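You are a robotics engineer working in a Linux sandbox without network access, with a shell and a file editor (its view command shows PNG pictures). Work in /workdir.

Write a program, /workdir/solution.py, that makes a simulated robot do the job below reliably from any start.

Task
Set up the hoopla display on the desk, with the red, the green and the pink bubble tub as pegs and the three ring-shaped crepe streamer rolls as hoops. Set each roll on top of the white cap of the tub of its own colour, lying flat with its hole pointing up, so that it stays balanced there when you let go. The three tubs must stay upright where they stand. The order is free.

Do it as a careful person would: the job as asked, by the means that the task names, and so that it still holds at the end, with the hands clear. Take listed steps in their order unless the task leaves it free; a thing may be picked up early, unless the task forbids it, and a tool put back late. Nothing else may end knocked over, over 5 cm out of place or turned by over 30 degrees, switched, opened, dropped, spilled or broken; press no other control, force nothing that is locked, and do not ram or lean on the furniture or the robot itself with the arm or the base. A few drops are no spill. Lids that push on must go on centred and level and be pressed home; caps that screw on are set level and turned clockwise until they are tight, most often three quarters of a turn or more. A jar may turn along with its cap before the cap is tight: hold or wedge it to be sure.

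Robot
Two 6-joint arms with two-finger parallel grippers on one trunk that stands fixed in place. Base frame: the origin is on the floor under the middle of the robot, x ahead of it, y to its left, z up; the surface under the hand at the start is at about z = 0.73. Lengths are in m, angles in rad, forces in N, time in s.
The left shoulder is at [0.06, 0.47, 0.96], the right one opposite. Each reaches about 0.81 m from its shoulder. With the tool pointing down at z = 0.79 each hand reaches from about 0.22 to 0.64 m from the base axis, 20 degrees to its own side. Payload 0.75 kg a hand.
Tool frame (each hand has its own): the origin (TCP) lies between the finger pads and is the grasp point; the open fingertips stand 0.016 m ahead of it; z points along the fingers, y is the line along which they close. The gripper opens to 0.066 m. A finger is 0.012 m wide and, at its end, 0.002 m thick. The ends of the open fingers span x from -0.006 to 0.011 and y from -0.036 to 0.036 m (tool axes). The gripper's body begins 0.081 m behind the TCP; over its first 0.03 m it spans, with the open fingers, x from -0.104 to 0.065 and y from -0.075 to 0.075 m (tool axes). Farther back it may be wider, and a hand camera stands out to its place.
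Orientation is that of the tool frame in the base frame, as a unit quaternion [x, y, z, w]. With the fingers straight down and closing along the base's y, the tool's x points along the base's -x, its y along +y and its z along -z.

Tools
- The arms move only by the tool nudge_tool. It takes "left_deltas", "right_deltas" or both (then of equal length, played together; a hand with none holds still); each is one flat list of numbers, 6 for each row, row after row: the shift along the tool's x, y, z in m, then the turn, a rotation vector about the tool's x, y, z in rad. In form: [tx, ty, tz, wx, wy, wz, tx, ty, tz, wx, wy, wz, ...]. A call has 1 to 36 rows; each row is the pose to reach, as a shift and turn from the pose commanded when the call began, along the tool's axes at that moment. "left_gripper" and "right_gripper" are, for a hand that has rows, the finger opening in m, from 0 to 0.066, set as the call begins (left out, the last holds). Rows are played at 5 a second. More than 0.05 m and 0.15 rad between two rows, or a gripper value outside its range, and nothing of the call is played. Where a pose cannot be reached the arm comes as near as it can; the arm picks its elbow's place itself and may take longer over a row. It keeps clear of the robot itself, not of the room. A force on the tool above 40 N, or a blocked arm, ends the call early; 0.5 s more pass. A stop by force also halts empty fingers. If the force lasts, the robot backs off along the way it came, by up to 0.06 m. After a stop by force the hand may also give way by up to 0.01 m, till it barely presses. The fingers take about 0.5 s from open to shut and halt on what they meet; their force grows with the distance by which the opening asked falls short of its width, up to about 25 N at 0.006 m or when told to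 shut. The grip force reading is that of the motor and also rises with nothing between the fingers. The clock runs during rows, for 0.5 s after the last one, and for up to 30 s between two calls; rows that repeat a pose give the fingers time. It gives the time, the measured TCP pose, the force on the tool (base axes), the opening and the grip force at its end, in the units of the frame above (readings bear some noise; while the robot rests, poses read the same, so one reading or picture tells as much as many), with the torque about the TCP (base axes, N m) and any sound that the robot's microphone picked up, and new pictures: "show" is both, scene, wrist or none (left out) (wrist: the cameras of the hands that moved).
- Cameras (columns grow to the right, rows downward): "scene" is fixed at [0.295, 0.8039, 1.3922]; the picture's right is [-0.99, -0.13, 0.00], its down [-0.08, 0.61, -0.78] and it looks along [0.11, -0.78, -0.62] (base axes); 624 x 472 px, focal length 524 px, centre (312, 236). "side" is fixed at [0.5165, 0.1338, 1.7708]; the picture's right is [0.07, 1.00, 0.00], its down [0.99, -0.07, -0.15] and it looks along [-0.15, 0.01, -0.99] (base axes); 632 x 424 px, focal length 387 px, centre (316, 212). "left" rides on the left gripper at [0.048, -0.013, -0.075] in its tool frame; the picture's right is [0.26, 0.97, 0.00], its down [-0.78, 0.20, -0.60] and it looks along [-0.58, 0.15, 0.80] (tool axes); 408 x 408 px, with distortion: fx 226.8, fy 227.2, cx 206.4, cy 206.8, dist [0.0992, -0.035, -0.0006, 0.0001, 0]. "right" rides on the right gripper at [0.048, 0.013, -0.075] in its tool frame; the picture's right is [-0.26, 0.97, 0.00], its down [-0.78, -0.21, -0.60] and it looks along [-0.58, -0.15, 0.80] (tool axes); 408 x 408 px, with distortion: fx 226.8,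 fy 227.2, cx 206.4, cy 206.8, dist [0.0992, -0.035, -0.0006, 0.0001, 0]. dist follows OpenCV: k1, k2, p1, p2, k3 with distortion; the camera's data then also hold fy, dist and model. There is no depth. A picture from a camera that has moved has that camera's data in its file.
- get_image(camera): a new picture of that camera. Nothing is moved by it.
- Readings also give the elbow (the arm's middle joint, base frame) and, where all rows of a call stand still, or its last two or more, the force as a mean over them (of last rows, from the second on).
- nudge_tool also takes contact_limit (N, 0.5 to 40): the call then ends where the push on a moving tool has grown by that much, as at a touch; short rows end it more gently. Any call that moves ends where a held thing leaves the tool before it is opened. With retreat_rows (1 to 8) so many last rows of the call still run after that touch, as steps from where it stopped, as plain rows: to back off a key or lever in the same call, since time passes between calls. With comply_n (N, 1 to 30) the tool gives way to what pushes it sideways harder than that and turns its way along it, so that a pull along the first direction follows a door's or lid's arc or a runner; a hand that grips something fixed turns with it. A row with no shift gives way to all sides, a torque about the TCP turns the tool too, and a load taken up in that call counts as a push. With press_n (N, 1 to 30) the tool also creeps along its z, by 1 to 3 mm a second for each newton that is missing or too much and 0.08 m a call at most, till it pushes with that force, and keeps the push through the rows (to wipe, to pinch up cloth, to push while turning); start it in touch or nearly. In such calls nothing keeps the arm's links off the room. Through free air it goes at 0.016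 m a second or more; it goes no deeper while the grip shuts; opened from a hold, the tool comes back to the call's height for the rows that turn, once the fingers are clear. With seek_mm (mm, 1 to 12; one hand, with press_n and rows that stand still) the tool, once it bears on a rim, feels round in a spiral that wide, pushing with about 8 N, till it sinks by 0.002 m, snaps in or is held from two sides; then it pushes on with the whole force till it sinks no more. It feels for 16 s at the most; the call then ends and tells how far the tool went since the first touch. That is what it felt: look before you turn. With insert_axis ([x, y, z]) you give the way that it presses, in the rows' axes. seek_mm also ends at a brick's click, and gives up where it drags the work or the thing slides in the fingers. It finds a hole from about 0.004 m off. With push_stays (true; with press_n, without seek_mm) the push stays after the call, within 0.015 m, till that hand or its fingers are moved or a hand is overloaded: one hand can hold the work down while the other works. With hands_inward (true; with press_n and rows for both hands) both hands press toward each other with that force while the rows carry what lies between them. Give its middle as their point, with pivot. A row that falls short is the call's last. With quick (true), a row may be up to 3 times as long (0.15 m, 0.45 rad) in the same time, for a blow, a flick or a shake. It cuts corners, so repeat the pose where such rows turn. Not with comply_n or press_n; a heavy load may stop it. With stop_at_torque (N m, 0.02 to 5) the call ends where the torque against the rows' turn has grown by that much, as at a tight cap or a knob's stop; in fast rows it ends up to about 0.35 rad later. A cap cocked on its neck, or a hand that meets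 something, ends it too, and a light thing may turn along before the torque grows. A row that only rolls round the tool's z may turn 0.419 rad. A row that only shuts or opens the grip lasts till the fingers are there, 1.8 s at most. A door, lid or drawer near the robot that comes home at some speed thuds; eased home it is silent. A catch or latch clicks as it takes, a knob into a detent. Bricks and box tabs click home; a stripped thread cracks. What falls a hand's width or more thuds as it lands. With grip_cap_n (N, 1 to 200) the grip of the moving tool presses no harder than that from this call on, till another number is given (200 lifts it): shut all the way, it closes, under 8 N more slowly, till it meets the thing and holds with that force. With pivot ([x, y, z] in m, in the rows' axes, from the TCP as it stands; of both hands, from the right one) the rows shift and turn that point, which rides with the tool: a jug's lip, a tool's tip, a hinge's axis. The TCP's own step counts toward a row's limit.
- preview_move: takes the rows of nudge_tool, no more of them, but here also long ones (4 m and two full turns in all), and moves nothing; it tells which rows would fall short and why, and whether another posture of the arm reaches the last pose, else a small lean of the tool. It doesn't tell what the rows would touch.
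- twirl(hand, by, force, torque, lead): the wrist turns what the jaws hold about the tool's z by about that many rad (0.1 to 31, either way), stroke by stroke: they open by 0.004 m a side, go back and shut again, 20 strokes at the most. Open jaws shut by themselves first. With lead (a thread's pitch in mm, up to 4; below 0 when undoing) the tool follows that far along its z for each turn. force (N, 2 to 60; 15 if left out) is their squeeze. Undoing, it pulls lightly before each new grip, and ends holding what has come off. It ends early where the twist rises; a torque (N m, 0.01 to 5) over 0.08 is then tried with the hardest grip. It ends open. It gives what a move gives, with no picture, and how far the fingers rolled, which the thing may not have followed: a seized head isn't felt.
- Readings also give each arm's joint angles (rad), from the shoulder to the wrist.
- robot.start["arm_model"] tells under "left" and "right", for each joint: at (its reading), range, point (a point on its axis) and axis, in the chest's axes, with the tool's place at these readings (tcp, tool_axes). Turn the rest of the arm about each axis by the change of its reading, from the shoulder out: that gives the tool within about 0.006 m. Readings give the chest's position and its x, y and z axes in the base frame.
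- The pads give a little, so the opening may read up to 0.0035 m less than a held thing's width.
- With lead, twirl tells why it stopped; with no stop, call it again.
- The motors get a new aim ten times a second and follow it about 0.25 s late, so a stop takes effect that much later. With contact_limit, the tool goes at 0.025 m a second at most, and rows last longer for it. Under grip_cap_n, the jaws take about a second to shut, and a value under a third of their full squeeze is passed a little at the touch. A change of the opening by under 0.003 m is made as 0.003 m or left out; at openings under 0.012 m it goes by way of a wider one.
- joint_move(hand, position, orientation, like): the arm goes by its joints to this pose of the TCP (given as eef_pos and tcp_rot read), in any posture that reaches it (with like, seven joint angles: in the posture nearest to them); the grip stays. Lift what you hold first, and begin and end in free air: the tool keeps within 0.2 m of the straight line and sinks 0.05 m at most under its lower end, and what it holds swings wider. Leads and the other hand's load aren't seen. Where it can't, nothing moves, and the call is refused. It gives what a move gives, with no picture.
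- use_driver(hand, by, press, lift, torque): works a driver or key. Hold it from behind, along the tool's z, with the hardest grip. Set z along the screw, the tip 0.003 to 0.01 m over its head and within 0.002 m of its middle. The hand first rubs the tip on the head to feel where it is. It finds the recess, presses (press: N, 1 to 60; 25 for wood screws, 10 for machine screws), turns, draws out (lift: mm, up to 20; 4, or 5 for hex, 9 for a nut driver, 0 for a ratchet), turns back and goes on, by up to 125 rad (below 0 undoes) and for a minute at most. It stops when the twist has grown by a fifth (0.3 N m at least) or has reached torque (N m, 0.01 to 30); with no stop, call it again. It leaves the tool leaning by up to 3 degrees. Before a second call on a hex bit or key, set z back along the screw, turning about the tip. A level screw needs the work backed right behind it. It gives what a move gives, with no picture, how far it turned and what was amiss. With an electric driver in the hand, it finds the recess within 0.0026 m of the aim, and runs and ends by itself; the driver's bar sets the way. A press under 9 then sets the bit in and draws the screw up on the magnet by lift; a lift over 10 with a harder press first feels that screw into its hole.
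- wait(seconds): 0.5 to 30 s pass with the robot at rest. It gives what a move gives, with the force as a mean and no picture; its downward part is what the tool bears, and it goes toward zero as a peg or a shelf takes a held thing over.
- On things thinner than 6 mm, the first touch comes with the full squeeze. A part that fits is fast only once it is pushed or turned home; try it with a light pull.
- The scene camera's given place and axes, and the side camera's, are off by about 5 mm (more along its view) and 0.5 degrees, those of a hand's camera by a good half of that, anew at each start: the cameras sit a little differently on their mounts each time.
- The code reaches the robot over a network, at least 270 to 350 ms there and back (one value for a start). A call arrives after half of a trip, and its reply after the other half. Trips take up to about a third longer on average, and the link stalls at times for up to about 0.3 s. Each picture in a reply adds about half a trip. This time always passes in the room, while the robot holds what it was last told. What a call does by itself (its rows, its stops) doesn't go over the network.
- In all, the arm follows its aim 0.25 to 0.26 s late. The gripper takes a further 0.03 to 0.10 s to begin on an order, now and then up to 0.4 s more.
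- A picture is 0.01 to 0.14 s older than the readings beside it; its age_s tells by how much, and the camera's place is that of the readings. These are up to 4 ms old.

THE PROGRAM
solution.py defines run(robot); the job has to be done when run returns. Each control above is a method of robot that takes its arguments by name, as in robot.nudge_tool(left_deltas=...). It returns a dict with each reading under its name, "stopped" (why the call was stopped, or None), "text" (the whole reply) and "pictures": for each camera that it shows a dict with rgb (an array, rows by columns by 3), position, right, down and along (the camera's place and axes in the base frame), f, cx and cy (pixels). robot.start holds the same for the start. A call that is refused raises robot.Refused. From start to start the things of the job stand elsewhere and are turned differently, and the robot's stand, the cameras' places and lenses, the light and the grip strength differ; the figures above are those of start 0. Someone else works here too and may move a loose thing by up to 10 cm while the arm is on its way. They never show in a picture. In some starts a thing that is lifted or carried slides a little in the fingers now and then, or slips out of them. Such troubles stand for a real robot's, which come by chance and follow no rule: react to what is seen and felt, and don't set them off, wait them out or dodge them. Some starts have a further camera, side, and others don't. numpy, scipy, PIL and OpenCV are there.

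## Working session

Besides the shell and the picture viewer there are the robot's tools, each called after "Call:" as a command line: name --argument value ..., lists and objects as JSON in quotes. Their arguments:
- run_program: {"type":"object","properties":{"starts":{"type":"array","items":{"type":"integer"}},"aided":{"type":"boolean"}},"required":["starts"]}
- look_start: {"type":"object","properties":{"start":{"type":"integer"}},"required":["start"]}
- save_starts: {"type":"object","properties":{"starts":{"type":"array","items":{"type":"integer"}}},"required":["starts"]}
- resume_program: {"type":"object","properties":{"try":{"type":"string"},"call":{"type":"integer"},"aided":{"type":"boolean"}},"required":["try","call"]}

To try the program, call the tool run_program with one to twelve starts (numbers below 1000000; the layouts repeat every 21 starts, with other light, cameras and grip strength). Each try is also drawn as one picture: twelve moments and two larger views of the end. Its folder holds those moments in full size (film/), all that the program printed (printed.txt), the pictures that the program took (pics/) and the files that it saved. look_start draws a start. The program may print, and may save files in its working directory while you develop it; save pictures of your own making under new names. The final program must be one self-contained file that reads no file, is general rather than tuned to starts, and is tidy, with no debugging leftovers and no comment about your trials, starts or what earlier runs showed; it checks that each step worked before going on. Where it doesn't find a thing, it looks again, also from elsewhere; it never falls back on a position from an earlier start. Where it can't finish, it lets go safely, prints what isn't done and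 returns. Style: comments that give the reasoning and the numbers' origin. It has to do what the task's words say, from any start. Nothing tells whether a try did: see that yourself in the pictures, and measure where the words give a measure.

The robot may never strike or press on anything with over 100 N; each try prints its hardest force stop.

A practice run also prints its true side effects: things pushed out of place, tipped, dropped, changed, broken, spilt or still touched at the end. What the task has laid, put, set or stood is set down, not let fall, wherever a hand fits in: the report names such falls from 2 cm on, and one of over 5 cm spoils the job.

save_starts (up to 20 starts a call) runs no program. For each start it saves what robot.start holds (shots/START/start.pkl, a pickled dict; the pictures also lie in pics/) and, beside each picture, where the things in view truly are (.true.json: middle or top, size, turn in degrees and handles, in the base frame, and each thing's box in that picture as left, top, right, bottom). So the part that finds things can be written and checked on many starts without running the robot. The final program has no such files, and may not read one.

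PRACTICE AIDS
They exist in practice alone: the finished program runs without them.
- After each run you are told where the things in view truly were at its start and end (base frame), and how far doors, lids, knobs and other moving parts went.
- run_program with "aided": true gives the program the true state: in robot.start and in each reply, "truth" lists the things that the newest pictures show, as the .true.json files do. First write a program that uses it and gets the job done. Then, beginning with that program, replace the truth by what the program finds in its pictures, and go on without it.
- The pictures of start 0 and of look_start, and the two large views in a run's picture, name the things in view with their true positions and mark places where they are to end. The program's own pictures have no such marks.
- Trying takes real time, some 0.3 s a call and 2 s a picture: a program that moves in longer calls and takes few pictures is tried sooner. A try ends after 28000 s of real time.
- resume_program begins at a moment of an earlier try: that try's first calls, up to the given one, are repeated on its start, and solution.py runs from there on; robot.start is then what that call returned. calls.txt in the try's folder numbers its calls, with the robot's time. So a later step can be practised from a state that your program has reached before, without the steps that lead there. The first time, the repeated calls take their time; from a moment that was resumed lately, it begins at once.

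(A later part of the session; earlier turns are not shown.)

```bash
cd /workdir; cat dev/kin.py; cat dev/explib.py; cat dev/tips.py; cat dev/t_detect.py; cat dev/reach.py | head -40; cat dev/showlog.py
```

```text
import numpy as np
from scipy.spatial.transform import Rotation as Rot
J=[0,1,3,4,5,6]
class Kin:
    def __init__(s,start,h):
        m=start['arm_model'][h];c=np.array(start['chest position'])
        s.at=np.array(m['at'])[J];s.P=np.array(m['point'])[J]+c;s.A=np.array(m['axis'])[J];s.A/=np.linalg.norm(s.A,axis=1)[:,None]
        s.p=np.array(m['tcp'])+c;s.R=Rot.from_matrix(np.array(m['tool_axes']).T).as_matrix()
    def fk(s,q,jac=False):
        R=np.eye(3);t=np.zeros(3);ax=[];pt=[]
        for i in range(6):
            ax.append(R@s.A[i]);pt.append(R@s.P[i]+t)
            Ri=Rot.from_rotvec(s.A[i]*(q[i]-s.at[i])).as_matrix()
            t=t+R@(s.P[i]-Ri@s.P[i]);R=R@Ri
        p=R@s.p+t
        if jac: return p,R@s.R,np.array([np.r_[np.cross(a,p-o),a] for a,o in zip(ax,pt)]).T
        return p,R@s.R
    def ik(s,p,R,q):
        q=q.copy()
        for _ in range(50):
            p0,R0,Jm=s.fk(q,True);e=np.r_[p-p0,Rot.from_matrix(R@R0.T).as_rotvec()]
            if np.abs(e).max()<1e-7:break
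            q+=np.linalg.solve(Jm.T@Jm+1e-7*np.eye(6),Jm.T@e)*min(1,.2/np.abs(e).max())
        return q
import numpy as np, pickle
from scipy.spatial.transform import Rotation as Rot
np.set_printoptions(precision=4,suppress=True,linewidth=200)
SH={'left':np.array([.06,.47,.96]),'right':np.array([.06,-.47,.96])}
def frame(yaw,pitch):
    r=np.array([np.cos(yaw),np.sin(yaw),0]);up=np.array([0,0,1.])
    z=np.sin(pitch)*r-np.cos(pitch)*up; x=-np.cos(pitch)*r-np.sin(pitch)*up
    return np.column_stack([x,np.cross(z,x),z])
class Dev:
    def __init__(s,robot):
        s.r=robot;s.last=robot.start;s.log=[('start',robot.start)]
    def pose(s,h):
        return np.array(s.last[h+'_eef_pos']),Rot.from_quat(s.last[h+'_tcp_rot']).as_matrix()
    def nudge(s,h,rows,tag='',grip=None,show='none',**kw):
        a={h+'_deltas':[float(v) for r in rows for v in r]}
        if grip is not None:a[h+'_gripper']=grip
        if show!='none':a['show']=show
        p0,R0=s.pose(h)
        s.last=s.r.nudge_tool(**a,**kw);s.log.append((tag,s.last))
        p,R=s.pose(h)
        print(f"{len(s.log)-1:3d} {tag:10s} t={s.last['time']:.1f} cmd",np.array(rows[-1])*1000,'got',R0.T@(p-p0)*1000,Rot.from_matrix(R0.T@R).as_rotvec()*1000,'p',p,'F',s.last[h+'_wrist_force'],'op',s.last[h+'_opening'],s.last[h+'_grasp_force'],s.last['stopped'])
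        return s.last
    def go(s,h,p,R,step=.03,hold=1,**kw):
        p0,R0=s.pose(h)
        d=np.r_[R0.T@(p-p0),Rot.from_matrix(R0.T@R).as_rotvec()]
        n=max(1,int(np.ceil(max(np.linalg.norm(d[:3])/step,np.linalg.norm(d[3:])/.12))))
        return s.nudge(h,[d*(i+1)/n for i in range(n)]+[d]*hold,**kw)
    def save(s):
        pickle.dump(s.log,open('log.pkl','wb'))
import sys,time,pickle;sys.path[:0]=['/workdir/dev','/workdir/src']
from reach import truth
from a_vision import *
from PIL import Image,ImageDraw
np.set_printoptions(precision=2,suppress=True,linewidth=200)
out={-1:[],1:[]};ims=[]
for s in range(21):
    d,o=truth(s)
    for h in('left','right'):
        v=View(d['pictures'][h]);p=np.array(d[h+'_eef_pos']);R=Rotation.from_quat(d[h+'_tcp_rot']).as_matrix()
        line=f'{s} {h} cam {R.T@(v.position-p)*1000}'
        for sg in(-1,1):
            tip=np.array([.006,sg*.036,.016])
            u=v.project(p+R@tip);dirn=v.project(p+R@(tip+[.001,-sg*.0007,0]))-u;dirn/=norm(dirn)
            g=np.stack(np.meshgrid(np.arange(-22,22,.25),np.arange(-22,22,.25)),-1)+u
            val=v.read('rgb',g).max(2);lo,hi=np.percentile(val,[5,90])
            if hi<.6: line+=' dark bg';continue
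            m=(val<(lo+hi)/2).astype(np.uint8)
            n,lab=cv2.connectedComponents(m);k=1+np.argmax(np.bincount(lab.ravel())[1:])
            pts=g[lab==k];sc=pts@dirn;c=pts[sc>sc.max()-.5].mean(0)
            if norm(c-u)>19: line+=' border';continue
            X=tip.copy()
            for _ in range(5):
                f=lambda X:v.project(p+R@X)
                Jm=np.column_stack([(f(X+1e-5*e)-f(X))/1e-5 for e in np.eye(3)[:2]]);X[:2]+=np.linalg.solve(Jm,c-f(X))
            out[sg].append(X);line+=f' {X*1000}'
        print(line)
for sg in out: print(sg,np.median(out[sg],0)*1000,np.mean(out[sg],0)*1000,np.std(out[sg],0)*1000)
# overlays of a candidate hand and plate model
def box(lo,hi):
    P=np.array([[x,y,z] for x in(lo[0],hi[0]) for y in(lo[1],hi[1]) for z in(lo[2],hi[2])])
    return [(P[i],P[j]) for i in range(8) for j in range(i) if bin(i^j).count('1')==1]
im=Image.new('RGB',(1800,1800))
for i,(s,cam,h) in enumerate([(0,'scene','right'),(12,'scene','left'),(12,'side','left'),(10,'scene','right'),(5,'scene','right'),(16,'side','left')]):
    d,o=truth(s);v=View(d['pictures'][cam]);p=np.array(d[h+'_eef_pos']);R=Rotation.from_quat(d[h+'_tcp_rot']).as_matrix()
    S=3;a=Image.fromarray(d['pictures'][cam]['rgb']);a=a.point(lambda x:int(255*(x/255)**.6)).resize((a.width*S,a.height*S),Image.BICUBIC);D=ImageDraw.Draw(a)
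    for col,b in(('red',box((-.035,-.075,-.125),(.035,.075,-.081))),('lime',box((.03,-.03,-.11),(.065,.03,-.065))),('cyan',box((-.104,-.03,-.15),(-.035,.03,-.081))),('yellow',box((-.022,-.065,-.081),(.022,.065,-.05)))):
        for A,B in b: D.line([tuple((v.project(p+R@X)+.5)*S) for X in(A,B)],fill=col)
    c=(v.project(p+R@[0,0,-.07]))*S
    im.paste(a.crop((int(c[0]-300),int(c[1]-300),int(c[0]+300),int(c[1]+300))),((i%3)*600,(i//3)*600))
for i,(s,cam) in enumerate([(17,'scene'),(13,'scene'),(0,'side')]):
    d,o=truth(s);v=View(d['pictures'][cam]);a=Image.fromarray(d['pictures'][cam]['rgb']).point(lambda x:int(255*(x/255)**.6));D=ImageDraw.Draw(a)
    for A,B in box((-.2,-.58,.78),(.19,.58,.833)):
        u=[v.project(A+(B-A)*t) for t in np.linspace(0,1,20)];D.line([tuple(x) for x in u if np.isfinite(x).all()],fill='red')
    im.paste(a.crop((0,0,600,472)),(i*600,1200))
im.crop((0,0,1800,1672)).save('/workdir/m.png')
import sys,time;sys.path[:0]=['/workdir/dev','/workdir/src']
from reach import truth
from a_vision import *
np.set_printoptions(precision=1,suppress=True)
for s in range(21):
    d,o=truth(s);t0=time.time()
    for cam in('scene','side'):
        v=View(d['pictures'][cam]);line=f'{s:2d} {cam:5s}'
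        for k in('roll','tub'):
            for c in COLOURS:
                f,sc=search(v,Thing(k,c,[0,0,0]),[.5,0,DESK_Z],(.3,.6))
                e=(f[:2]-o[k,c])*1000
                line+=f' | {sc:5.2f} {e[0]:4.0f} {e[1]:4.0f}'
        print(line)
print(time.time()-t0)
import pickle,json,glob,numpy as np
from PIL import Image
import cv2
def truth(s):
    d=pickle.load(open(f'/workdir/shots/{s}/start.pkl','rb'))
    out={}
    p=d['pictures']['scene']; rgb=p['rgb']
    for t in json.load(open(f'/workdir/shots/{s}/pics/000_scene.true.json'))['things']:
        if t['name'] not in('bubble tub','crepe streamer roll'): continue
        l,tp,r,b=t['box']
        hsv=cv2.cvtColor(rgb[tp:b,l:r],cv2.COLOR_RGB2HSV).reshape(-1,3).astype(int)
        g=((hsv[:,0]>40)&(hsv[:,0]<80)&(hsv[:,1]>80)).sum()
        rd=(((hsv[:,0]<6)|(hsv[:,0]>174))&(hsv[:,1]>170)).sum()
        pk=((hsv[:,0]>160)&(hsv[:,1]>60)&(hsv[:,1]<=170)).sum()
        c=['green','red','pink'][int(np.argmax([g,rd,pk]))]
        k=('tub' if 'tub' in t['name'] else 'roll',c)
        assert k not in out,(s,k)
        out[k]=np.array(t['centre'][:2])
    return d,out
if __name__=='__main__':
  for s in range(21):
    d,o=truth(s)
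    line=f'{s:2d} '
    for c in('red','green','pink'):
        ds=[np.linalg.norm(o[k,c]-np.array([.06,y])) for y in(.47,-.47) for k in('roll','tub')]
        line+=f' {c}: L {ds[0]:.2f} {ds[1]:.2f} R {ds[2]:.2f} {ds[3]:.2f} |'
    P=list(o.values())
    m=min(np.linalg.norm(a-b) for i,a in enumerate(P) for b in P[:i])
    print(line,'min gap',round(m,3))
  d,o=truth(0)
  for h in('left','right'):
    m=d['arm_model'][h];P=np.array(m['point'])
    print(np.linalg.norm(P[3]-P[1]),np.linalg.norm(P[5]-P[3]),np.linalg.norm(np.array(m['tcp'])-P[5]))
import pickle,sys,numpy as np
from PIL import Image,ImageDraw
run=sys.argv[1];cam=sys.argv[2];idx=[int(a) for a in sys.argv[3:]]
log=pickle.load(open(run+'/log.pkl','rb'))
n=len(idx);cols=4;W=460
im=Image.new('RGB',(W*cols,W*((n+cols-1)//cols)))
for i,k in enumerate(idx):
    tag,r=log[k];p=r['pictures'].get(cam)
    if p is None: continue
    a=Image.fromarray(p['rgb']);a=a.resize((W,W*a.height//a.width),Image.LANCZOS);ImageDraw.Draw(a).text((4,4),f'{k} {tag}',fill=(0,0,255))
    im.paste(a,((i%cols)*W,(i//cols)*W))
im.save('/workdir/m.png')
```

```bash
cd /workdir; cat dev/calib.py; cat solution.py; ls runs/004_start0 runs/004_start0/film; cat runs/004_start0/printed.txt | cut -c1-260 | head -70; nproc; free -g
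```

```text
import sys,time,pickle;sys.path[:0]=['/workdir/dev','/workdir/src']
from reach import truth
import a_vision as V
from a_vision import *
from PIL import Image,ImageDraw
np.set_printoptions(precision=1,suppress=True,linewidth=200)
def things_of(r,o):
    out=[]
    for (k,c),xy in o.items():
        foot=np.r_[xy,DESK_Z]
        if 'truth' in r:
            ts=[t for t in r['truth'] if ('tub' in t['name'] and k=='tub') or ('crepe' in t['name'] and k=='roll')]
            if not ts: continue
            t=min(ts,key=lambda t:norm(np.array(t['centre'][:2])-xy))
            if norm(np.array(t['centre'][:2])-xy)>.09 or t['foot_top_z'][0]>.7305: continue
            foot=np.r_[t['centre'][:2],DESK_Z]
        out.append(Thing(k,c,foot))
    return out
def fitcam(v,tcp,things):
    p0,A0=v.position.copy(),v.axes.copy()
    def setx(x):
        R=turn(x[3:]);v.position=tcp+x[:3]+R@(p0-tcp);v.axes=R@A0
    x=np.zeros(6)
    for reach in(20,12,6,3,3):
        setx(x)
        E=[(t,)+edges(v,t,[u for u in things if u is not t],reach) for t in things]
        def res(x):
            setx(x);return np.concatenate([((v.project(t.world(p))-q)*n).sum(1) for t,p,q,n in E])
        x,sd=solve(res,x,np.zeros(6),np.array([.01]*3+[.07]*3),reach/4)
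    return x,sd,E,res(x),setx
def draw(v,E,S=2):
    im=Image.fromarray((v.rgb*255).astype(np.uint8));im=im.resize((im.width*S,im.height*S),Image.BICUBIC);D=ImageDraw.Draw(im)
    for t,p,q,n in E:
        for u in v.project(t.world(contour(t,v.position))):
            if np.isfinite(u).all():D.point(tuple((u+.5)*S),fill=(0,0,255))
        for u in q:D.ellipse(list((u+.5)*S-1)+list((u+.5)*S+1),fill=(255,255,0))
    return im
def samples():
    d,o=truth(0)
    for run in('003','004'):
        for i,(tag,r) in enumerate(pickle.load(open(f'/workdir/runs/{run}_start0/log.pkl','rb'))):
            if 'left' in r.get('pictures',{}) and r['left_opening']>.06 and i>0 and (run=='003' or i<9 or 26<i<35): yield f'{run}-{i}-{tag}','left',r,o
    for s in(1,4):
        d,o=truth(s)
        for i,(h,tag,q,r) in enumerate(pickle.load(open(f'/workdir/runs/005_start{s}/rec.pkl','rb'))[1]):
            if h in r.get('pictures',{}): yield f's{s}-{i}-{tag}',h,r,o
    for s in range(21):
        d,o=truth(s)
        for h in('left','right'): yield f'start{s}',h,d,o
if __name__=='__main__':
    names=['ROLL_R','ROLL_H','TUB_R','CAP_R','BODY_H']
    for it in range(3):
        H=np.zeros((5,5));g=np.zeros(5);ims=[]
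        for name,h,r,o in samples():
            v=View(r['pictures'][h]);tcp=np.array(r[h+'_eef_pos']);th=things_of(r,o)
            x,sd,E,res,setx=fitcam(v,tcp,th)
            if it==2:
                print(f'{name:16s}',h[0],tcp*1000,'d',x[:3]*1000,'w',np.degrees(x[3:]),'sd',sd[:3]*1000,np.degrees(sd[3:]),len(res),round(float(np.median(np.abs(res))),2) if len(res) else 0)
                if name[:3] in('003','004'):ims.append(draw(v,E))
            if len(res)<60 or np.median(np.abs(res))>.6 or name.startswith('start'): continue
            def full(y):
                setx(x+y[:6]);out=[]
                for t,p,q,n in E:
                    p=p.copy()
                    if t.kind=='roll': p[:,:2]*=1+y[6]/V.ROLL_R;p[:,2]*=1+y[7]/V.ROLL_H
                    else:
                        col=p[:,2]>V.BODY_H-1e-6
                        p[~col,:2]*=1+y[8]/V.TUB_R;p[col,:2]*=1+y[9]/V.CAP_R;p[col,2]+=y[10]
                    out.append(((v.project(t.world(p))-q)*n).sum(1))
                return np.concatenate(out)
            r0=full(np.zeros(11));Jm=np.column_stack([(full(1e-5*e)-r0)/1e-5 for e in np.eye(11)]);w=1/(1+(r0/.7)**2)
            A=Jm.T@(Jm*w[:,None]);A[:6,:6]+=np.diag([1e4]*3+[200]*3);b=Jm.T@(w*r0)
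            H+=A[6:,6:]-A[6:,:6]@np.linalg.solve(A[:6,:6],A[:6,6:]);g+=b[6:]-A[6:,:6]@np.linalg.solve(A[:6,:6],b[:6])
        dy=-np.linalg.solve(H,g)
        for n,dv in zip(names,dy): setattr(V,n,getattr(V,n)+dv)
        print({n:round(getattr(V,n)*1000,2) for n in names})
    im=Image.new('RGB',(816*2,816*2))
    for i,k in enumerate((0,10,17,21)): im.paste(ims[k],((i%2)*816,(i//2)*816))
    im.save('/workdir/m.png')
import numpy as np, pickle
from scipy.spatial.transform import Rotation as Rot
np.set_printoptions(precision=4,suppress=True,linewidth=200)
SH={'left':np.array([.06,.47,.96]),'right':np.array([.06,-.47,.96])}
def frame(yaw,pitch):
    r=np.array([np.cos(yaw),np.sin(yaw),0]);up=np.array([0,0,1.])
    z=np.sin(pitch)*r-np.cos(pitch)*up; x=-np.cos(pitch)*r-np.sin(pitch)*up
    return np.column_stack([x,np.cross(z,x),z])
class Dev:
    def __init__(s,robot):
        s.r=robot;s.last=robot.start;s.log=[('start',robot.start)]
    def pose(s,h):
        return np.array(s.last[h+'_eef_pos']),Rot.from_quat(s.last[h+'_tcp_rot']).as_matrix()
    def nudge(s,h,rows,tag='',grip=None,show='none',**kw):
        a={h+'_deltas':[float(v) for r in rows for v in r]}
        if grip is not None:a[h+'_gripper']=grip
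        if show!='none':a['show']=show
        p0,R0=s.pose(h)
        s.last=s.r.nudge_tool(**a,**kw);s.log.append((tag,s.last))
        p,R=s.pose(h)
        print(f"{len(s.log)-1:3d} {tag:10s} t={s.last['time']:.1f} cmd",np.array(rows[-1])*1000,'got',R0.T@(p-p0)*1000,Rot.from_matrix(R0.T@R).as_rotvec()*1000,'p',p,'F',s.last[h+'_wrist_force'],'op',s.last[h+'_opening'],s.last[h+'_grasp_force'],s.last['stopped'])
        return s.last
    def go(s,h,p,R,step=.03,hold=1,**kw):
        p0,R0=s.pose(h)
        d=np.r_[R0.T@(p-p0),Rot.from_matrix(R0.T@R).as_rotvec()]
        n=max(1,int(np.ceil(max(np.linalg.norm(d[:3])/step,np.linalg.norm(d[3:])/.12))))
        return s.nudge(h,[d*(i+1)/n for i in range(n)]+[d]*hold,**kw)
    def save(s):
        pickle.dump(s.log,open('log.pkl','wb'))
import numpy as np
from scipy.spatial.transform import Rotation as Rot
J=[0,1,3,4,5,6]
class Kin:
    def __init__(s,start,h):
        m=start['arm_model'][h];c=np.array(start['chest position'])
        s.at=np.array(m['at'])[J];s.P=np.array(m['point'])[J]+c;s.A=np.array(m['axis'])[J];s.A/=np.linalg.norm(s.A,axis=1)[:,None]
        s.p=np.array(m['tcp'])+c;s.R=Rot.from_matrix(np.array(m['tool_axes']).T).as_matrix()
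    def fk(s,q,jac=False):
        R=np.eye(3);t=np.zeros(3);ax=[];pt=[]
        for i in range(6):
            ax.append(R@s.A[i]);pt.append(R@s.P[i]+t)
            Ri=Rot.from_rotvec(s.A[i]*(q[i]-s.at[i])).as_matrix()
            t=t+R@(s.P[i]-Ri@s.P[i]);R=R@Ri
        p=R@s.p+t
        if jac: return p,R@s.R,np.array([np.r_[np.cross(a,p-o),a] for a,o in zip(ax,pt)]).T
        return p,R@s.R
    def ik(s,p,R,q):
        q=q.copy()
        for _ in range(50):
            p0,R0,Jm=s.fk(q,True);e=np.r_[p-p0,Rot.from_matrix(R@R0.T).as_rotvec()]
            if np.abs(e).max()<1e-7:break
            q+=np.linalg.solve(Jm.T@Jm+1e-7*np.eye(6),Jm.T@e)*min(1,.2/np.abs(e).max())
        return q
def run(robot):
    D=Dev(robot);rec=[]
    try:
        for h in('left','right'): body(D,robot,h,rec)
    finally:
        pickle.dump((robot.start,rec),open('rec.pkl','wb'))
def body(D,robot,h,rec):
    K=Kin(robot.start,h);sg=1 if h=='left' else -1
    st={'p':np.array(robot.start[h+'_eef_pos']),'R':Rot.from_quat(robot.start[h+'_tcp_rot']).as_matrix()}
    st['q']=K.ik(st['p'],st['R'],K.at.copy())
    def goq(q,tag,show='none'):
        q0=st['q'];p1,R1=K.fk(q)
        n=max(1,int(np.ceil(max(np.linalg.norm(p1-st['p'])/.025,np.abs(q-q0).max()/.06))))
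        rows=[]
        for i in list(range(1,n+1))+[n]:
            p,R=K.fk(q0+(q-q0)*i/n);rows+=list(st['R'].T@(p-st['p']))+list(Rot.from_matrix(st['R'].T@R).as_rotvec())
        r=robot.nudge_tool(**{h+'_deltas':[float(v) for v in rows]},show=show)
        st.update(p=p1,R=R1,q=q.copy());rec.append((h,tag,q.copy(),r))
        print(h,tag,(q*1000).round(),((np.array(r[h+'_joint angles'])[J]-q)*1000).round(1),r[h+'_wrist_force'],r['stopped'],r['text'].count('short'))
    for d,z,pitch in((.33,1.0,10),(.45,.99,30),(.55,.98,30),(.62,.98,35),(.69,.98,38)):
        yaw=-sg*.25
        p=SH[h]+d*np.array([np.cos(yaw),np.sin(yaw),0]);p[2]=z
        q=K.ik(p,frame(yaw,np.radians(pitch)),st['q'])
        goq(q,'base','wrist')
        for s in([1,-1,1,1,-1,1],[-1,1,-1,-1,1,-1],[1,-1,-1,1,1,1],[-1,1,1,-1,-1,-1]):
            goq(q+np.array(s)*np.array([.02,.04,.04,.03,.03,.03]),'osc','wrist' if d in(.45,.69) else 'none')
            if s[1]==1 and s[2]==1:goq(st['q'],'rest')
    p=SH[h]+[.27,0,.1];goq(K.ik(p,frame(0,0),st['q']),'park')
runs/004_start0:
calls.txt
film
film.png
log.pkl
pics
printed.txt
solution.py

runs/004_start0/film:
00_0s.png
01_6s.png
02_15s.png
03_23s.png
04_31s.png
05_47s.png
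06_55s.png
07_61s.png
08_71s.png
09_78s.png
10_92s.png
11_102s.png
  1 hi         t=2.7 cmd [ -43.9609 -132.9364  130.3433  258.143  -582.6128  808.1211] got [ -45.142  -131.042   123.1473] [ 253.9784 -593.3313  799.8206] p [0.3821 0.1171 0.9592] F [1.2, -1.8, 5.9] op 0.0661 0.0 None
      truth [0.401, 0.093, 0.752] 0 45.0
  2 hover      t=4.6 cmd [58.308  -2.5138 65.5102  9.7013  8.2336  4.7198] got [58.7375 -3.7046 68.1437] [10.9525  6.0043 11.6605] p [0.3741 0.121  0.8696] F [2.1, -1.9, 6.1] op 0.0661 0.1 None
      truth [0.401, 0.093, 0.752] 0 45.0
  3 hover      t=6.3 cmd [28.3684  1.0167 38.2457 -1.2175  2.1984 -6.9565] got [27.4873 -0.5296 38.004 ] [ 3.4622  0.4878 -3.866 ] p [0.3734 0.1212 0.8227] F [1.8, -3.0, 7.2] op 0.0661 0.1 None
      truth [0.401, 0.093, 0.752] 0 45.0
  4 hover      t=7.8 cmd [12.3744  1.5917 16.6002 -4.6822  1.6963 -3.0946] got [15.0268  2.8368 17.7887] [-3.9159 16.2118 -7.0959] p [0.3741 0.1246 0.7995] F [-3.0, 3.3, 6.4] op 0.0661 0.0 None
      truth [0.401, 0.093, 0.752] 0 45.0
  5 hover      t=9.3 cmd [ -2.6239  -1.2591  -1.2362  -0.7471 -14.5259   3.9667] got [-3.0397 -0.8732  0.1325] [  1.6328 -15.6878   5.8869] p [0.3752 0.1221 0.8011] F [2.8, -2.3, 1.8] op 0.0661 0.1 None
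      truth [0.401, 0.093, 0.752] 0 45.0
  6 down       t=11.6 cmd [24.5225 -0.3542 33.0018 -2.3914  1.1673 -1.9024] got [23.2724 -2.7991 30.8274] [ 0.02   -2.0465  2.7647] p [0.3722 0.1212 0.7625] F [-0.2, 0.0, 6.9] op 0.0661 0.0 None
      truth [0.401, 0.093, 0.752] 0 45.0
  7 in1        t=13.6 cmd [-15.0846   2.5455  13.6958  -2.4118   3.2171  -4.6647] got [-12.2331   2.3505  14.2547] [-7.3515  0.6543 -2.3571] p [0.3861 0.1092 0.7579] F [-9.3, 8.4, 4.9] op 0.0661 0.0 None
      truth [0.406, 0.092, 0.752] 0 49.0
  8 in2        t=15.3 cmd [-15.1167   0.1781   8.0759   4.9374   2.5771  -2.2966] got [-14.8095   2.7295   7.3871] [  3.6449   6.1235 -11.3608] p [0.3991 0.0989 0.7604] F [-8.5, 9.1, 5.7] op 0.0661 0.0 None
      truth [0.41, 0.092, 0.752] 0 55.0
  9 shut       t=17.3 cmd [0. 0. 0. 0. 0. 0.] got [-1.676   0.0623  0.3119] [-3.0608 -1.2263 -0.9582] p [0.4002 0.0978 0.7611] F [-5.8, 5.2, 4.7] op 0.0533 23.5 None
      truth [0.412, 0.092, 0.752] 0 54.0
 10 lift       t=19.7 cmd [-26.7159  -2.7592 -31.2272   4.3528  -2.3095  10.0267] got [ -9.8658  -4.2733 -19.5626] [11.3196 30.5477  8.1766] p [0.395  0.0972 0.7828] F [0.0, -2.5, -11.3] op 0.0533 24.2 None
      truth [0.408, 0.092, 0.773] 1 53.0
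 11 lift       t=22.8 cmd [ -98.4308    0.4673 -137.8167   -7.1296  -32.8176    1.9288] got [ -97.7049    1.2878 -137.8195] [-10.4607 -26.8449   4.6932] p [0.4012 0.094  0.9516] F [4.6, -4.2, -5.4] op 0.0529 22.8 None
      truth [0.415, 0.087, 0.942] 1 57.0
 12 carry      t=26.7 cmd [ -61.8933  363.1111   52.7181 -312.9976   -4.6183 -457.2161] got [-75.2804 357.6972  39.9402] [-296.2792  -35.6    -461.1315] p [0.7233 0.271  0.9631] F [-30.4, 8.3, -5.6] op 0.0529 22.7 None
      truth [0.74, 0.269, 0.954] 3 88.0
 13 beside     t=28.6 cmd [ 40.6223   8.233   54.4412 -22.914   25.1029   8.2834] got [37.9877  8.2702 53.5257] [-21.391   19.9681   3.813 ] p [0.7264 0.2771 0.8973] F [5.3, -1.2, 5.9] op 0.0529 22.6 None
      truth [0.743, 0.276, 0.888] 2 89.0
 14 over       t=30.9 cmd [ 14.8393 -64.2596  -1.2551  52.5816   5.2676  81.4072] got [ 29.6762 -55.3336  16.1346] [47.8262 40.3698 72.3153] p [0.6968 0.2279 0.8672] F [30.6, -11.3, -0.4] op 0.0529 22.8 None
      truth [0.713, 0.226, 0.857] 2 84.0
      truth [0.713, 0.226, 0.857] 2 84.0
 15 lower      t=32.5 cmd [ 1.1472 -0.      1.6383  0.      0.      0.    ] got [ 0.0076 -2.7857  0.0046] [ 2.443  -0.2419  1.3275] p [0.6958 0.2253 0.8672] F [22.1, -8.3, -1.2] op 0.0529 22.4 None
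      truth [0.712, 0.223, 0.857] 2 84.0
      truth [0.701, 0.217, 0.782] 0 -141.0
      truth [0.712, 0.223, 0.857] 2 84.0
 16 lower      t=33.9 cmd [ 1.1472 -0.      1.6383  0.      0.      0.    ] got [-0.2166 -0.1146  0.1413] [-0.5919 -4.3289  0.5659] p [0.696  0.2251 0.8672] F [14.1, -5.5, 0.2] op 0.0529 22.8 None
      truth [0.712, 0.223, 0.857] 2 84.0
      truth [0.701, 0.217, 0.783] 0 -141.0
      truth [0.712, 0.223, 0.857] 2 84.0
 17 lower      t=35.2 cmd [ 1.1472 -0.      1.6383  0.      0.      0.    ] got [-0.5684 -0.4363  0.6137] [-0.5923 -4.3322  0.5663] p [0.6966 0.2244 0.867 ] F [27.2, -9.9, 1.3] op 0.0529 23.0 None
      truth [0.713, 0.222, 0.857] 2 84.0
      truth [0.701, 0.217, 0.783] 0 -141.0
      truth [0.713, 0.222, 0.857] 2 84.0
 18 lower      t=36.6 cmd [ 1.1472 -0.      1.6383  0.      0.      0.    ] got [-0.0073 -0.1296 -0.1147] [0. 0. 0.] p [0.6965 0.2243 0.8671] F [14.9, -5.2, 0.7] op 0.0529 22.2 None
      truth [0.713, 0.222, 0.857] 2 84.0
      truth [0.701, 0.217, 0.783] 0 -141.0
      truth [0.713, 0.222, 0.857] 2 84.0
 19 lower      t=37.9 cmd [ 1.1472 -0.      1.6383  0.      0.      0.    ] got [-0.2933 -0.0785  0.1944] [-0.7002 -3.7652  0.2161] p [0.6968 0.2241 0.8671] F [17.0, -5.5, 1.2] op 0.0529 23.2 None
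      truth [0.713, 0.222, 0.857] 2 84.0
      truth [0.701, 0.217, 0.782] 0 -141.0
      truth [0.713, 0.222, 0.857] 2 84.0
 20 lower      t=39.3 cmd [ 1.1472 -0.      1.6383  0.      0.      0.    ] got [-0.4401  0.1229  0.4137] [ 1.6406 -2.803  -0.112 ] p [0.6974 0.224  0.867 ] F [17.7, -6.5, 2.5] op 0.0529 22.7 None
      truth [0.714, 0.222, 0.857] 2 84.0
      truth [0.701, 0.217, 0.783] 0 -141.0
 21 open       t=41.2 cmd [0. 0. 0. 0. 0. 0.] got [ 2.2362 -0.0363  1.6304] [-4.2565  3.7224  5.0166] p [0.6965 0.2243 0.8644] F [17.2, -5.9, 1.4] op 0.0659 0.0 None
      truth [0.713, 0.221, 0.857] 0 84.0
      truth [0.701, 0.217, 0.782] 0 -141.0
 22 up         t=43.2 cmd [ -2.0504   0.     -16.8759   0.       0.       0.    ] got [ 5.801  -0.4996 -5.0674] [ 0.9573 14.7606  1.0152] p [0.6892 0.2266 0.8654] F [28.5, -11.4, -4.3] op 0.0659 0.0 None
      truth [0.713, 0.221, 0.857] 0 84.0
      truth [0.701, 0.217, 0.782] 0 -141.0
 23 up         t=45.0 cmd [ -2.0504   0.     -16.8759   0.       0.       0.    ] got [ -0.0024   0.2292 -17.3712] [ 0.7118  3.771  -0.2039] p [0.6805 0.2302 0.88  ] F [28.8, -11.1, -1.8] op 0.0659 0.1 None
      truth [0.713, 0.221, 0.857] 0 84.0
      truth [0.701, 0.217, 0.782] 0 -141.0
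 24 up         t=46.8 cmd [ -2.0504   0.     -16.8759   0.       0.       0.    ] got [ -4.1578  -0.3117 -16.8094] [-1.3222 -8.097   0.7641] p [0.6752 0.2319 0.8964] F [25.1, -9.9, -3.8] op 0.0659 0.1 None
      truth [0.713, 0.221, 0.857] 0 84.0
      truth [0.701, 0.217, 0.782] 0 -141.0
 25 up         t=48.5 cmd [ -2.0504   0.     -16.8759   0.       0.       0.    ] got [ -2.0132  -0.4155 -17.9032] [0. 0. 0.] p [0.6675 0.2344 0.9125] F [24.2, -7.8, -2.4] op 0.0659 0.2 None
      truth [0.713, 0.221, 0.857] 0 84.0
      truth [0.701, 0.217, 0.782] 0 -141.0
 26 away       t=50.5 cmd [ -14.8942   -3.4057 -100.6977    4.9265  -33.7035    0.8694] got [ -18.6141   -1.0376 -102.5613] [  4.9495 -39.522   -1.2724] p [0.6294 0.2478 1.0086] F [21.1, -8.5, 0.4] op 0.0659 0.1 None
      truth [0.713, 0.221, 0.857] 0 84.0
 27 hi         t=53.6 cmd [231.5898 -80.7699 -94.6788  81.6863 440.598  198.7559] got [229.2513 -81.955  -99.2708] [ 77.657  422.0119 206.0132] p [0.3719 0.2608 0.9571] F [13.1, -7.2, -1.7] op 0.0659 0.2 None
2
               total        used        free      shared  buff/cache   available
Mem:               3           0           3           0           0           3
Swap:              0           0           0
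```

```bash
cd /workdir; python dev/showlog.py runs/004_start0 right 3 4 5 6 7 8 9 10 13 15 17 19; python -c "
import pickle
d=pickle.load(open('shots/0/start.pkl','rb'))
print(d.keys()); print(d['arm_model']); print(d['text'][:1500])
for k,p in d['pictures'].items(): print(k,{a:b for a,b in p.items() if a!='rgb'})
"; cat shots/0/pics/000_scene.true.json | head -c 2500
```

```text
dict_keys(['stopped', 'text', 'time', 'left_eef_pos', 'left_tcp_rot', 'left_wrist_force', 'left_ft_torque', 'left_opening', 'left_grasp_force', 'left_joint angles', 'left_elbow', 'right_eef_pos', 'right_tcp_rot', 'right_wrist_force', 'right_ft_torque', 'right_opening', 'right_grasp_force', 'right_joint angles', 'right_elbow', 'chest position', 'chest axes', 'pictures', 'arm_model'])
{'left': {'at': [0.67649, -0.00279, 0.0, 1.49662, -0.00122, 1.65771, 0.67492], 'range': [[-3.05433, 3.05433], [-1.81514, 1.22173], [0.0, 0.0], [0.03491, 3.10669], [-3.05433, 3.05433], [-1.8326, 2.19911], [-3.05433, 3.05433]], 'point': [[0.06, 0.47, -0.048], [0.06, 0.47, 0.0], [0.06, 0.47, 0.0], [0.1058, 0.4333, 0.3002], [0.2613, 0.3084, 0.3156], [0.339, 0.246, 0.3233], [0.3383, 0.2467, 0.2185]], 'axis': [[0.0, 0.0, -1.0], [0.6261, 0.7798, 0.0], [0.0, 0.0, 0.0], [0.6261, 0.7798, 0.0], [-0.7775, 0.6242, -0.077], [0.626, 0.7798, 0.0013], [0.0069, -0.0071, 1.0]], 'slides': [False, False, False, False, False, False, False], 'tcp': [0.3377, 0.2474, 0.1235], 'tool_axes': [[-1.0, 0.0006, 0.0061], [0.0006, 1.0, 0.0071], [-0.0061, 0.0071, -1.0]]}, 'right': {'at': [0.94771, 0.49794, 0.0, 1.18455, -0.00017, 1.47288, 0.94579], 'range': [[-3.05433, 3.05433], [-1.81514, 1.22173], [0.0, 0.0], [0.03491, 3.10669], [-3.05433, 3.05433], [-1.8326, 2.19911], [-3.05433, 3.05433]], 'point': [[0.06, -0.47, -0.0481], [0.06, -0.47, 0.0], [0.06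, -0.47, 0.0], [0.1741, -0.3112, 0.2351], [0.2901, -0.1498, 0.2128], [0.3481, -0.069, 0.2017], [0.3473, -0.0702, 0.097]], 'axis': [[0.0, 0.0, 1.0], [-0.8121, 0.5835, 0.0], [0.0, 0.0, 0.0], [-0.8121, 0.5835, 0.0], [0.5799, 0.807, -0.1115], [-0.8121, 0.5835, -0.0001], [-0.0079, -0.0112, -0.9999]], 'slides': [False, False, False, False, False, False, False], 'tcp': [0.3466, -0.0713, 0.002], 'tool_axes': [[-1.0, -0.0012, 0.0072], [-0.0012, 0.9999, -0.0112], [-0.0071, -0.0112, -0.9999]]}}
time: 0.0
left_eef_pos: [0.3377, 0.2474, 1.0834]
left_tcp_rot: [0.0, 1.0, 0.003, -0.003]
left_wrist_force: [0.0, 0.1, 0.3]
left_ft_torque: [-0.02, -0.04, 0.0]
left_opening: 0.0661
left_grasp_force: 0.1
left_joint angles: [0.677, -0.003, 0.0, 1.496, -0.002, 1.658, 0.675]
left_elbow: [0.1061, 0.4329, 1.26]
right_eef_pos: [0.3467, -0.0713, 0.9619]
right_tcp_rot: [-0.001, 1.0, -0.005, -0.004]
right_wrist_force: [0.2, -0.5, 0.6]
right_ft_torque: [-0.05, 0.06, -0.02]
right_opening: 0.0661
right_grasp_force: 0.1
right_joint angles: [0.948, 0.497, 0.0, 1.185, 0.0, 1.473, 0.946]
right_elbow: [0.174, -0.311, 1.1951]
chest position: [-0.0002, 0.0002, 0.9601]
chest axes: [[1.0, 0.0, 0.0], [0.0, 1.0, 0.0], [0.0, 0.0, 1.0]]
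scene {'position': array([0.295 , 0.8039, 1.3922]), 'right': array([-0.9909, -0.1348,  0.    ]), 'down': array([-0.0835,  0.6139, -0.7849]), 'along': array([ 0.1058, -0.7778, -0.6196]), 'f': 524.4, 'cx': 312.0, 'cy': 236.0, 'age_s': 0.084}
right {'position': array([ 0.299 , -0.0579,  1.0369]), 'right': array([ 0.2559,  0.9666, -0.0127]), 'down': array([ 0.7801, -0.1987,  0.5932]), 'along': array([ 0.5709, -0.1617, -0.805 ]), 'f': 226.8, 'cx': 206.4, 'cy': 206.8, 'fy': 227.2, 'dist': array([ 0.0992, -0.035 , -0.0006,  0.0001,  0.    ]), 'model': 'radial', 'age_s': 0.021}
left {'position': array([0.2894, 0.2334, 1.1584]), 'right': array([-0.2545,  0.967 ,  0.0087]), 'down': array([0.7797, 0.1998, 0.5934]), 'along': array([ 0.5721,  0.1578, -0.8048]), 'f': 226.8, 'cx': 206.4, 'cy': 206.8, 'fy': 227.2, 'dist': array([ 0.0992, -0.035 , -0.0006,  0.0001,  0.    ]), 'model': 'radial', 'age_s': 0.038}
side {'position': array([0.5165, 0.1338, 1.7708]), 'right': array([0.0742, 0.9972, 0.    ]), 'down': array([ 0.9856, -0.0733, -0.1521]), 'along': array([-0.1517,  0.0113, -0.9884]), 'f': 387.2, 'cx': 316.0, 'cy': 212.0, 'age_s': 0.067}
{"time_s": 0.0, "things": [{"name": "crepe streamer roll", "centre": [0.398, 0.245, 0.752], "size": [0.064, 0.061, 0.044], "yaw": 22.0, "tilt": 0, "foot_top_z": [0.73, 0.774], "box": [270, 301, 311, 350]}, {"name": "bubble tub", "centre": [0.328, 0.385, 0.782], "size": [0.036, 0.034, 0.105], "yaw": -93.0, "tilt": 0, "foot_top_z": [0.73, 0.835], "box": [311, 359, 339, 426]}, {"name": "crepe streamer roll", "centre": [0.401, 0.093, 0.752], "size": [0.064, 0.061, 0.044], "yaw": 45.0, "tilt": 0, "foot_top_z": [0.73, 0.774], "box": [285, 242, 320, 284]}, {"name": "bubble tub", "centre": [0.701, 0.217, 0.782], "size": [0.036, 0.034, 0.105], "yaw": -141.0,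 "tilt": 0, "foot_top_z": [0.73, 0.835], "box": [96, 252, 131, 311]}, {"name": "crepe streamer roll", "centre": [0.49, -0.157, 0.752], "size": [0.064, 0.061, 0.044], "yaw": -45.0, "tilt": 0, "foot_top_z": [0.73, 0.774], "box": [265, 169, 294, 201]}, {"name": "bubble tub", "centre": [0.544, 0.106, 0.782], "size": [0.036, 0.034, 0.105], "yaw": -176.0, "tilt": 0, "foot_top_z": [0.73, 0.835], "box": [210, 219, 235, 275]}]}
```

View /workdir/start0/pics/000_scene.png

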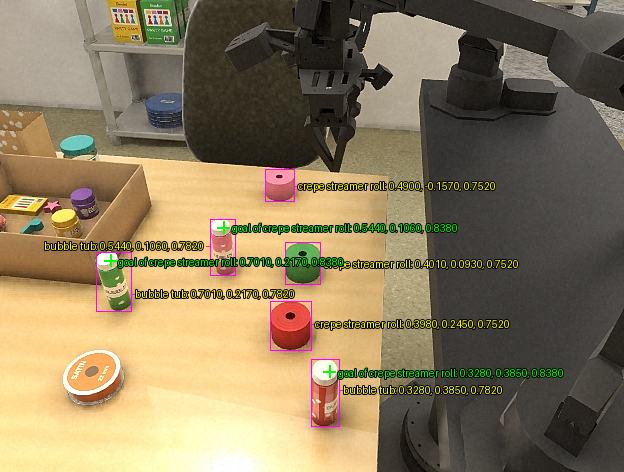

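```bash
cd /workdir; python dev/showlog.py runs/004_start0 left 2 3 5 6 7 8 9 11 12 13 15 25; sed -n 1,80p runs/004_start0/solution.py | tail -60; cat runs/004_start0/calls.txt | head -20
```

```text
    def pose(s,h):
        return np.array(s.last[h+'_eef_pos']),Rot.from_quat(s.last[h+'_tcp_rot']).as_matrix()
    def nudge(s,h,rows,tag='',grip=None,show='none',**kw):
        a={h+'_deltas':[float(v) for r in rows for v in r]}
        if grip is not None:a[h+'_gripper']=grip
        if show!='none':a['show']=show
        p0,R0=s.pose(h)
        s.last=s.r.nudge_tool(**a,**kw);s.log.append((tag,s.last))
        p,R=s.pose(h)
        print(f"{len(s.log)-1:3d} {tag:10s} t={s.last['time']:.1f} cmd",np.array(rows[-1])*1000,'got',R0.T@(p-p0)*1000,Rot.from_matrix(R0.T@R).as_rotvec()*1000,'p',p,'F',s.last[h+'_wrist_force'],'op',s.last[h+'_opening'],s.last[h+'_grasp_force'],s.last['stopped'])
        return s.last
    def go(s,h,p,R,step=.03,hold=1,**kw):
        p0,R0=s.pose(h)
        d=np.r_[R0.T@(p-p0),Rot.from_matrix(R0.T@R).as_rotvec()]
        n=max(1,int(np.ceil(max(np.linalg.norm(d[:3])/step,np.linalg.norm(d[3:])/.12))))
        return s.nudge(h,[d*(i+1)/n for i in range(n)]+[d]*hold,**kw)
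    def save(s):
        pickle.dump(s.log,open('log.pkl','wb'))
def run(robot):
    D=Dev(robot)
    try:
        body(D,robot,'left',[.401,.093],[.701,.217],35)
        body(D,robot,'left',[.398,.245],[.328,.385],10)
    finally: D.save()
def near(D,p,name='crepe'):
    ts=[t for t in D.last['truth'] if name in t['name']]
    t=min(ts,key=lambda t:np.linalg.norm(np.array(t['centre'][:2])-p[:2]))
    print('      truth',t['centre'],t['tilt'],t['yaw'])
    return np.array(t['centre'])
def body(D,robot,h,roll,tub,pitch):
    roll=np.r_[roll,.752];tub=np.r_[tub,.835]
    def fr(p):
        v=p-SH[h];yaw=np.arctan2(v[1],v[0]);return frame(yaw,np.radians(pitch)),np.array([np.cos(yaw),np.sin(yaw),0])
    R,r=fr(roll)
    D.go(h,roll+[0,0,.2]-r*.03,R,tag='hi',show='both')
    for z in(.12,.07,.05,.05):
        roll=near(D,roll);R,r=fr(roll)
        D.go(h,roll+[0,0,z]-r*.04,R,tag='hover',show='both')
    roll=near(D,roll);R,r=fr(roll)
    D.go(h,roll+[0,0,.008]-r*.04,R,tag='down',show='wrist',step=.01);near(D,roll)
    D.go(h,roll+[0,0,.008]-r*.02,R,tag='in1',show='wrist',step=.006);near(D,roll)
    D.go(h,roll+[0,0,.008]-r*.005,R,tag='in2',show='wrist',step=.006);near(D,roll)
    D.nudge(h,[np.zeros(6)]*4,grip=0.0,tag='shut',show='both');near(D,roll)
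    D.go(h,roll+[0,0,.05],R,tag='lift',show='both',step=.01);near(D,roll)
    D.go(h,roll+[0,0,.2],R,tag='lift',show='both',step=.02);near(D,roll)
    side=np.cross([0,0,1],fr(tub)[1])
    R,r=fr(tub+side*.065)
    D.go(h,tub+side*.065+[0,0,.11],R,tag='carry',show='both');near(D,tub)
    D.go(h,tub+side*.065+[0,0,.06],R,tag='beside',show='both');near(D,tub)
    R,r=fr(tub)
    D.go(h,tub+[0,0,.055]-r*.005,R,tag='over',show='both',step=.015);c=near(D,tub)
    for i in range(6):
        p,_=D.pose(h);c=near(D,tub)
        gap=c[2]-.022-.835
        d=np.r_[(tub-c)[:2]*(gap>.005),-max(min(gap*.6,.01),.002)]
        D.nudge(h,[np.r_[R.T@d,0,0,0]]*2,tag='lower',show='wrist');near(D,tub);near(D,tub,'tub')
    D.nudge(h,[np.zeros(6)]*3,grip=0.066,tag='open',show='both');near(D,tub);near(D,tub,'tub')
    for i in range(4):
        D.nudge(h,[np.r_[R.T@(np.array([0,0,.015])-r*.008)*k,0,0,0] for k in(.33,.66,1,1)],tag='up',show='wrist');near(D,tub);near(D,tub,'tub')
    D.go(h,tub+[0,0,.17]-r*.08,R,tag='away',show='both');near(D,tub)
1 2.7 s nudge_tool
2 4.6 s nudge_tool
3 6.3 s nudge_tool
4 7.8 s nudge_tool
5 9.3 s nudge_tool
6 11.6 s nudge_tool
7 13.6 s nudge_tool
8 15.3 s nudge_tool
9 17.3 s nudge_tool
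10 19.7 s nudge_tool
11 22.8 s nudge_tool
12 26.7 s nudge_tool
13 28.6 s nudge_tool
14 30.9 s nudge_tool
15 32.5 s nudge_tool
16 33.9 s nudge_tool
17 35.2 s nudge_tool
18 36.6 s nudge_tool
19 37.9 s nudge_tool
20 39.3 s nudge_tool
```

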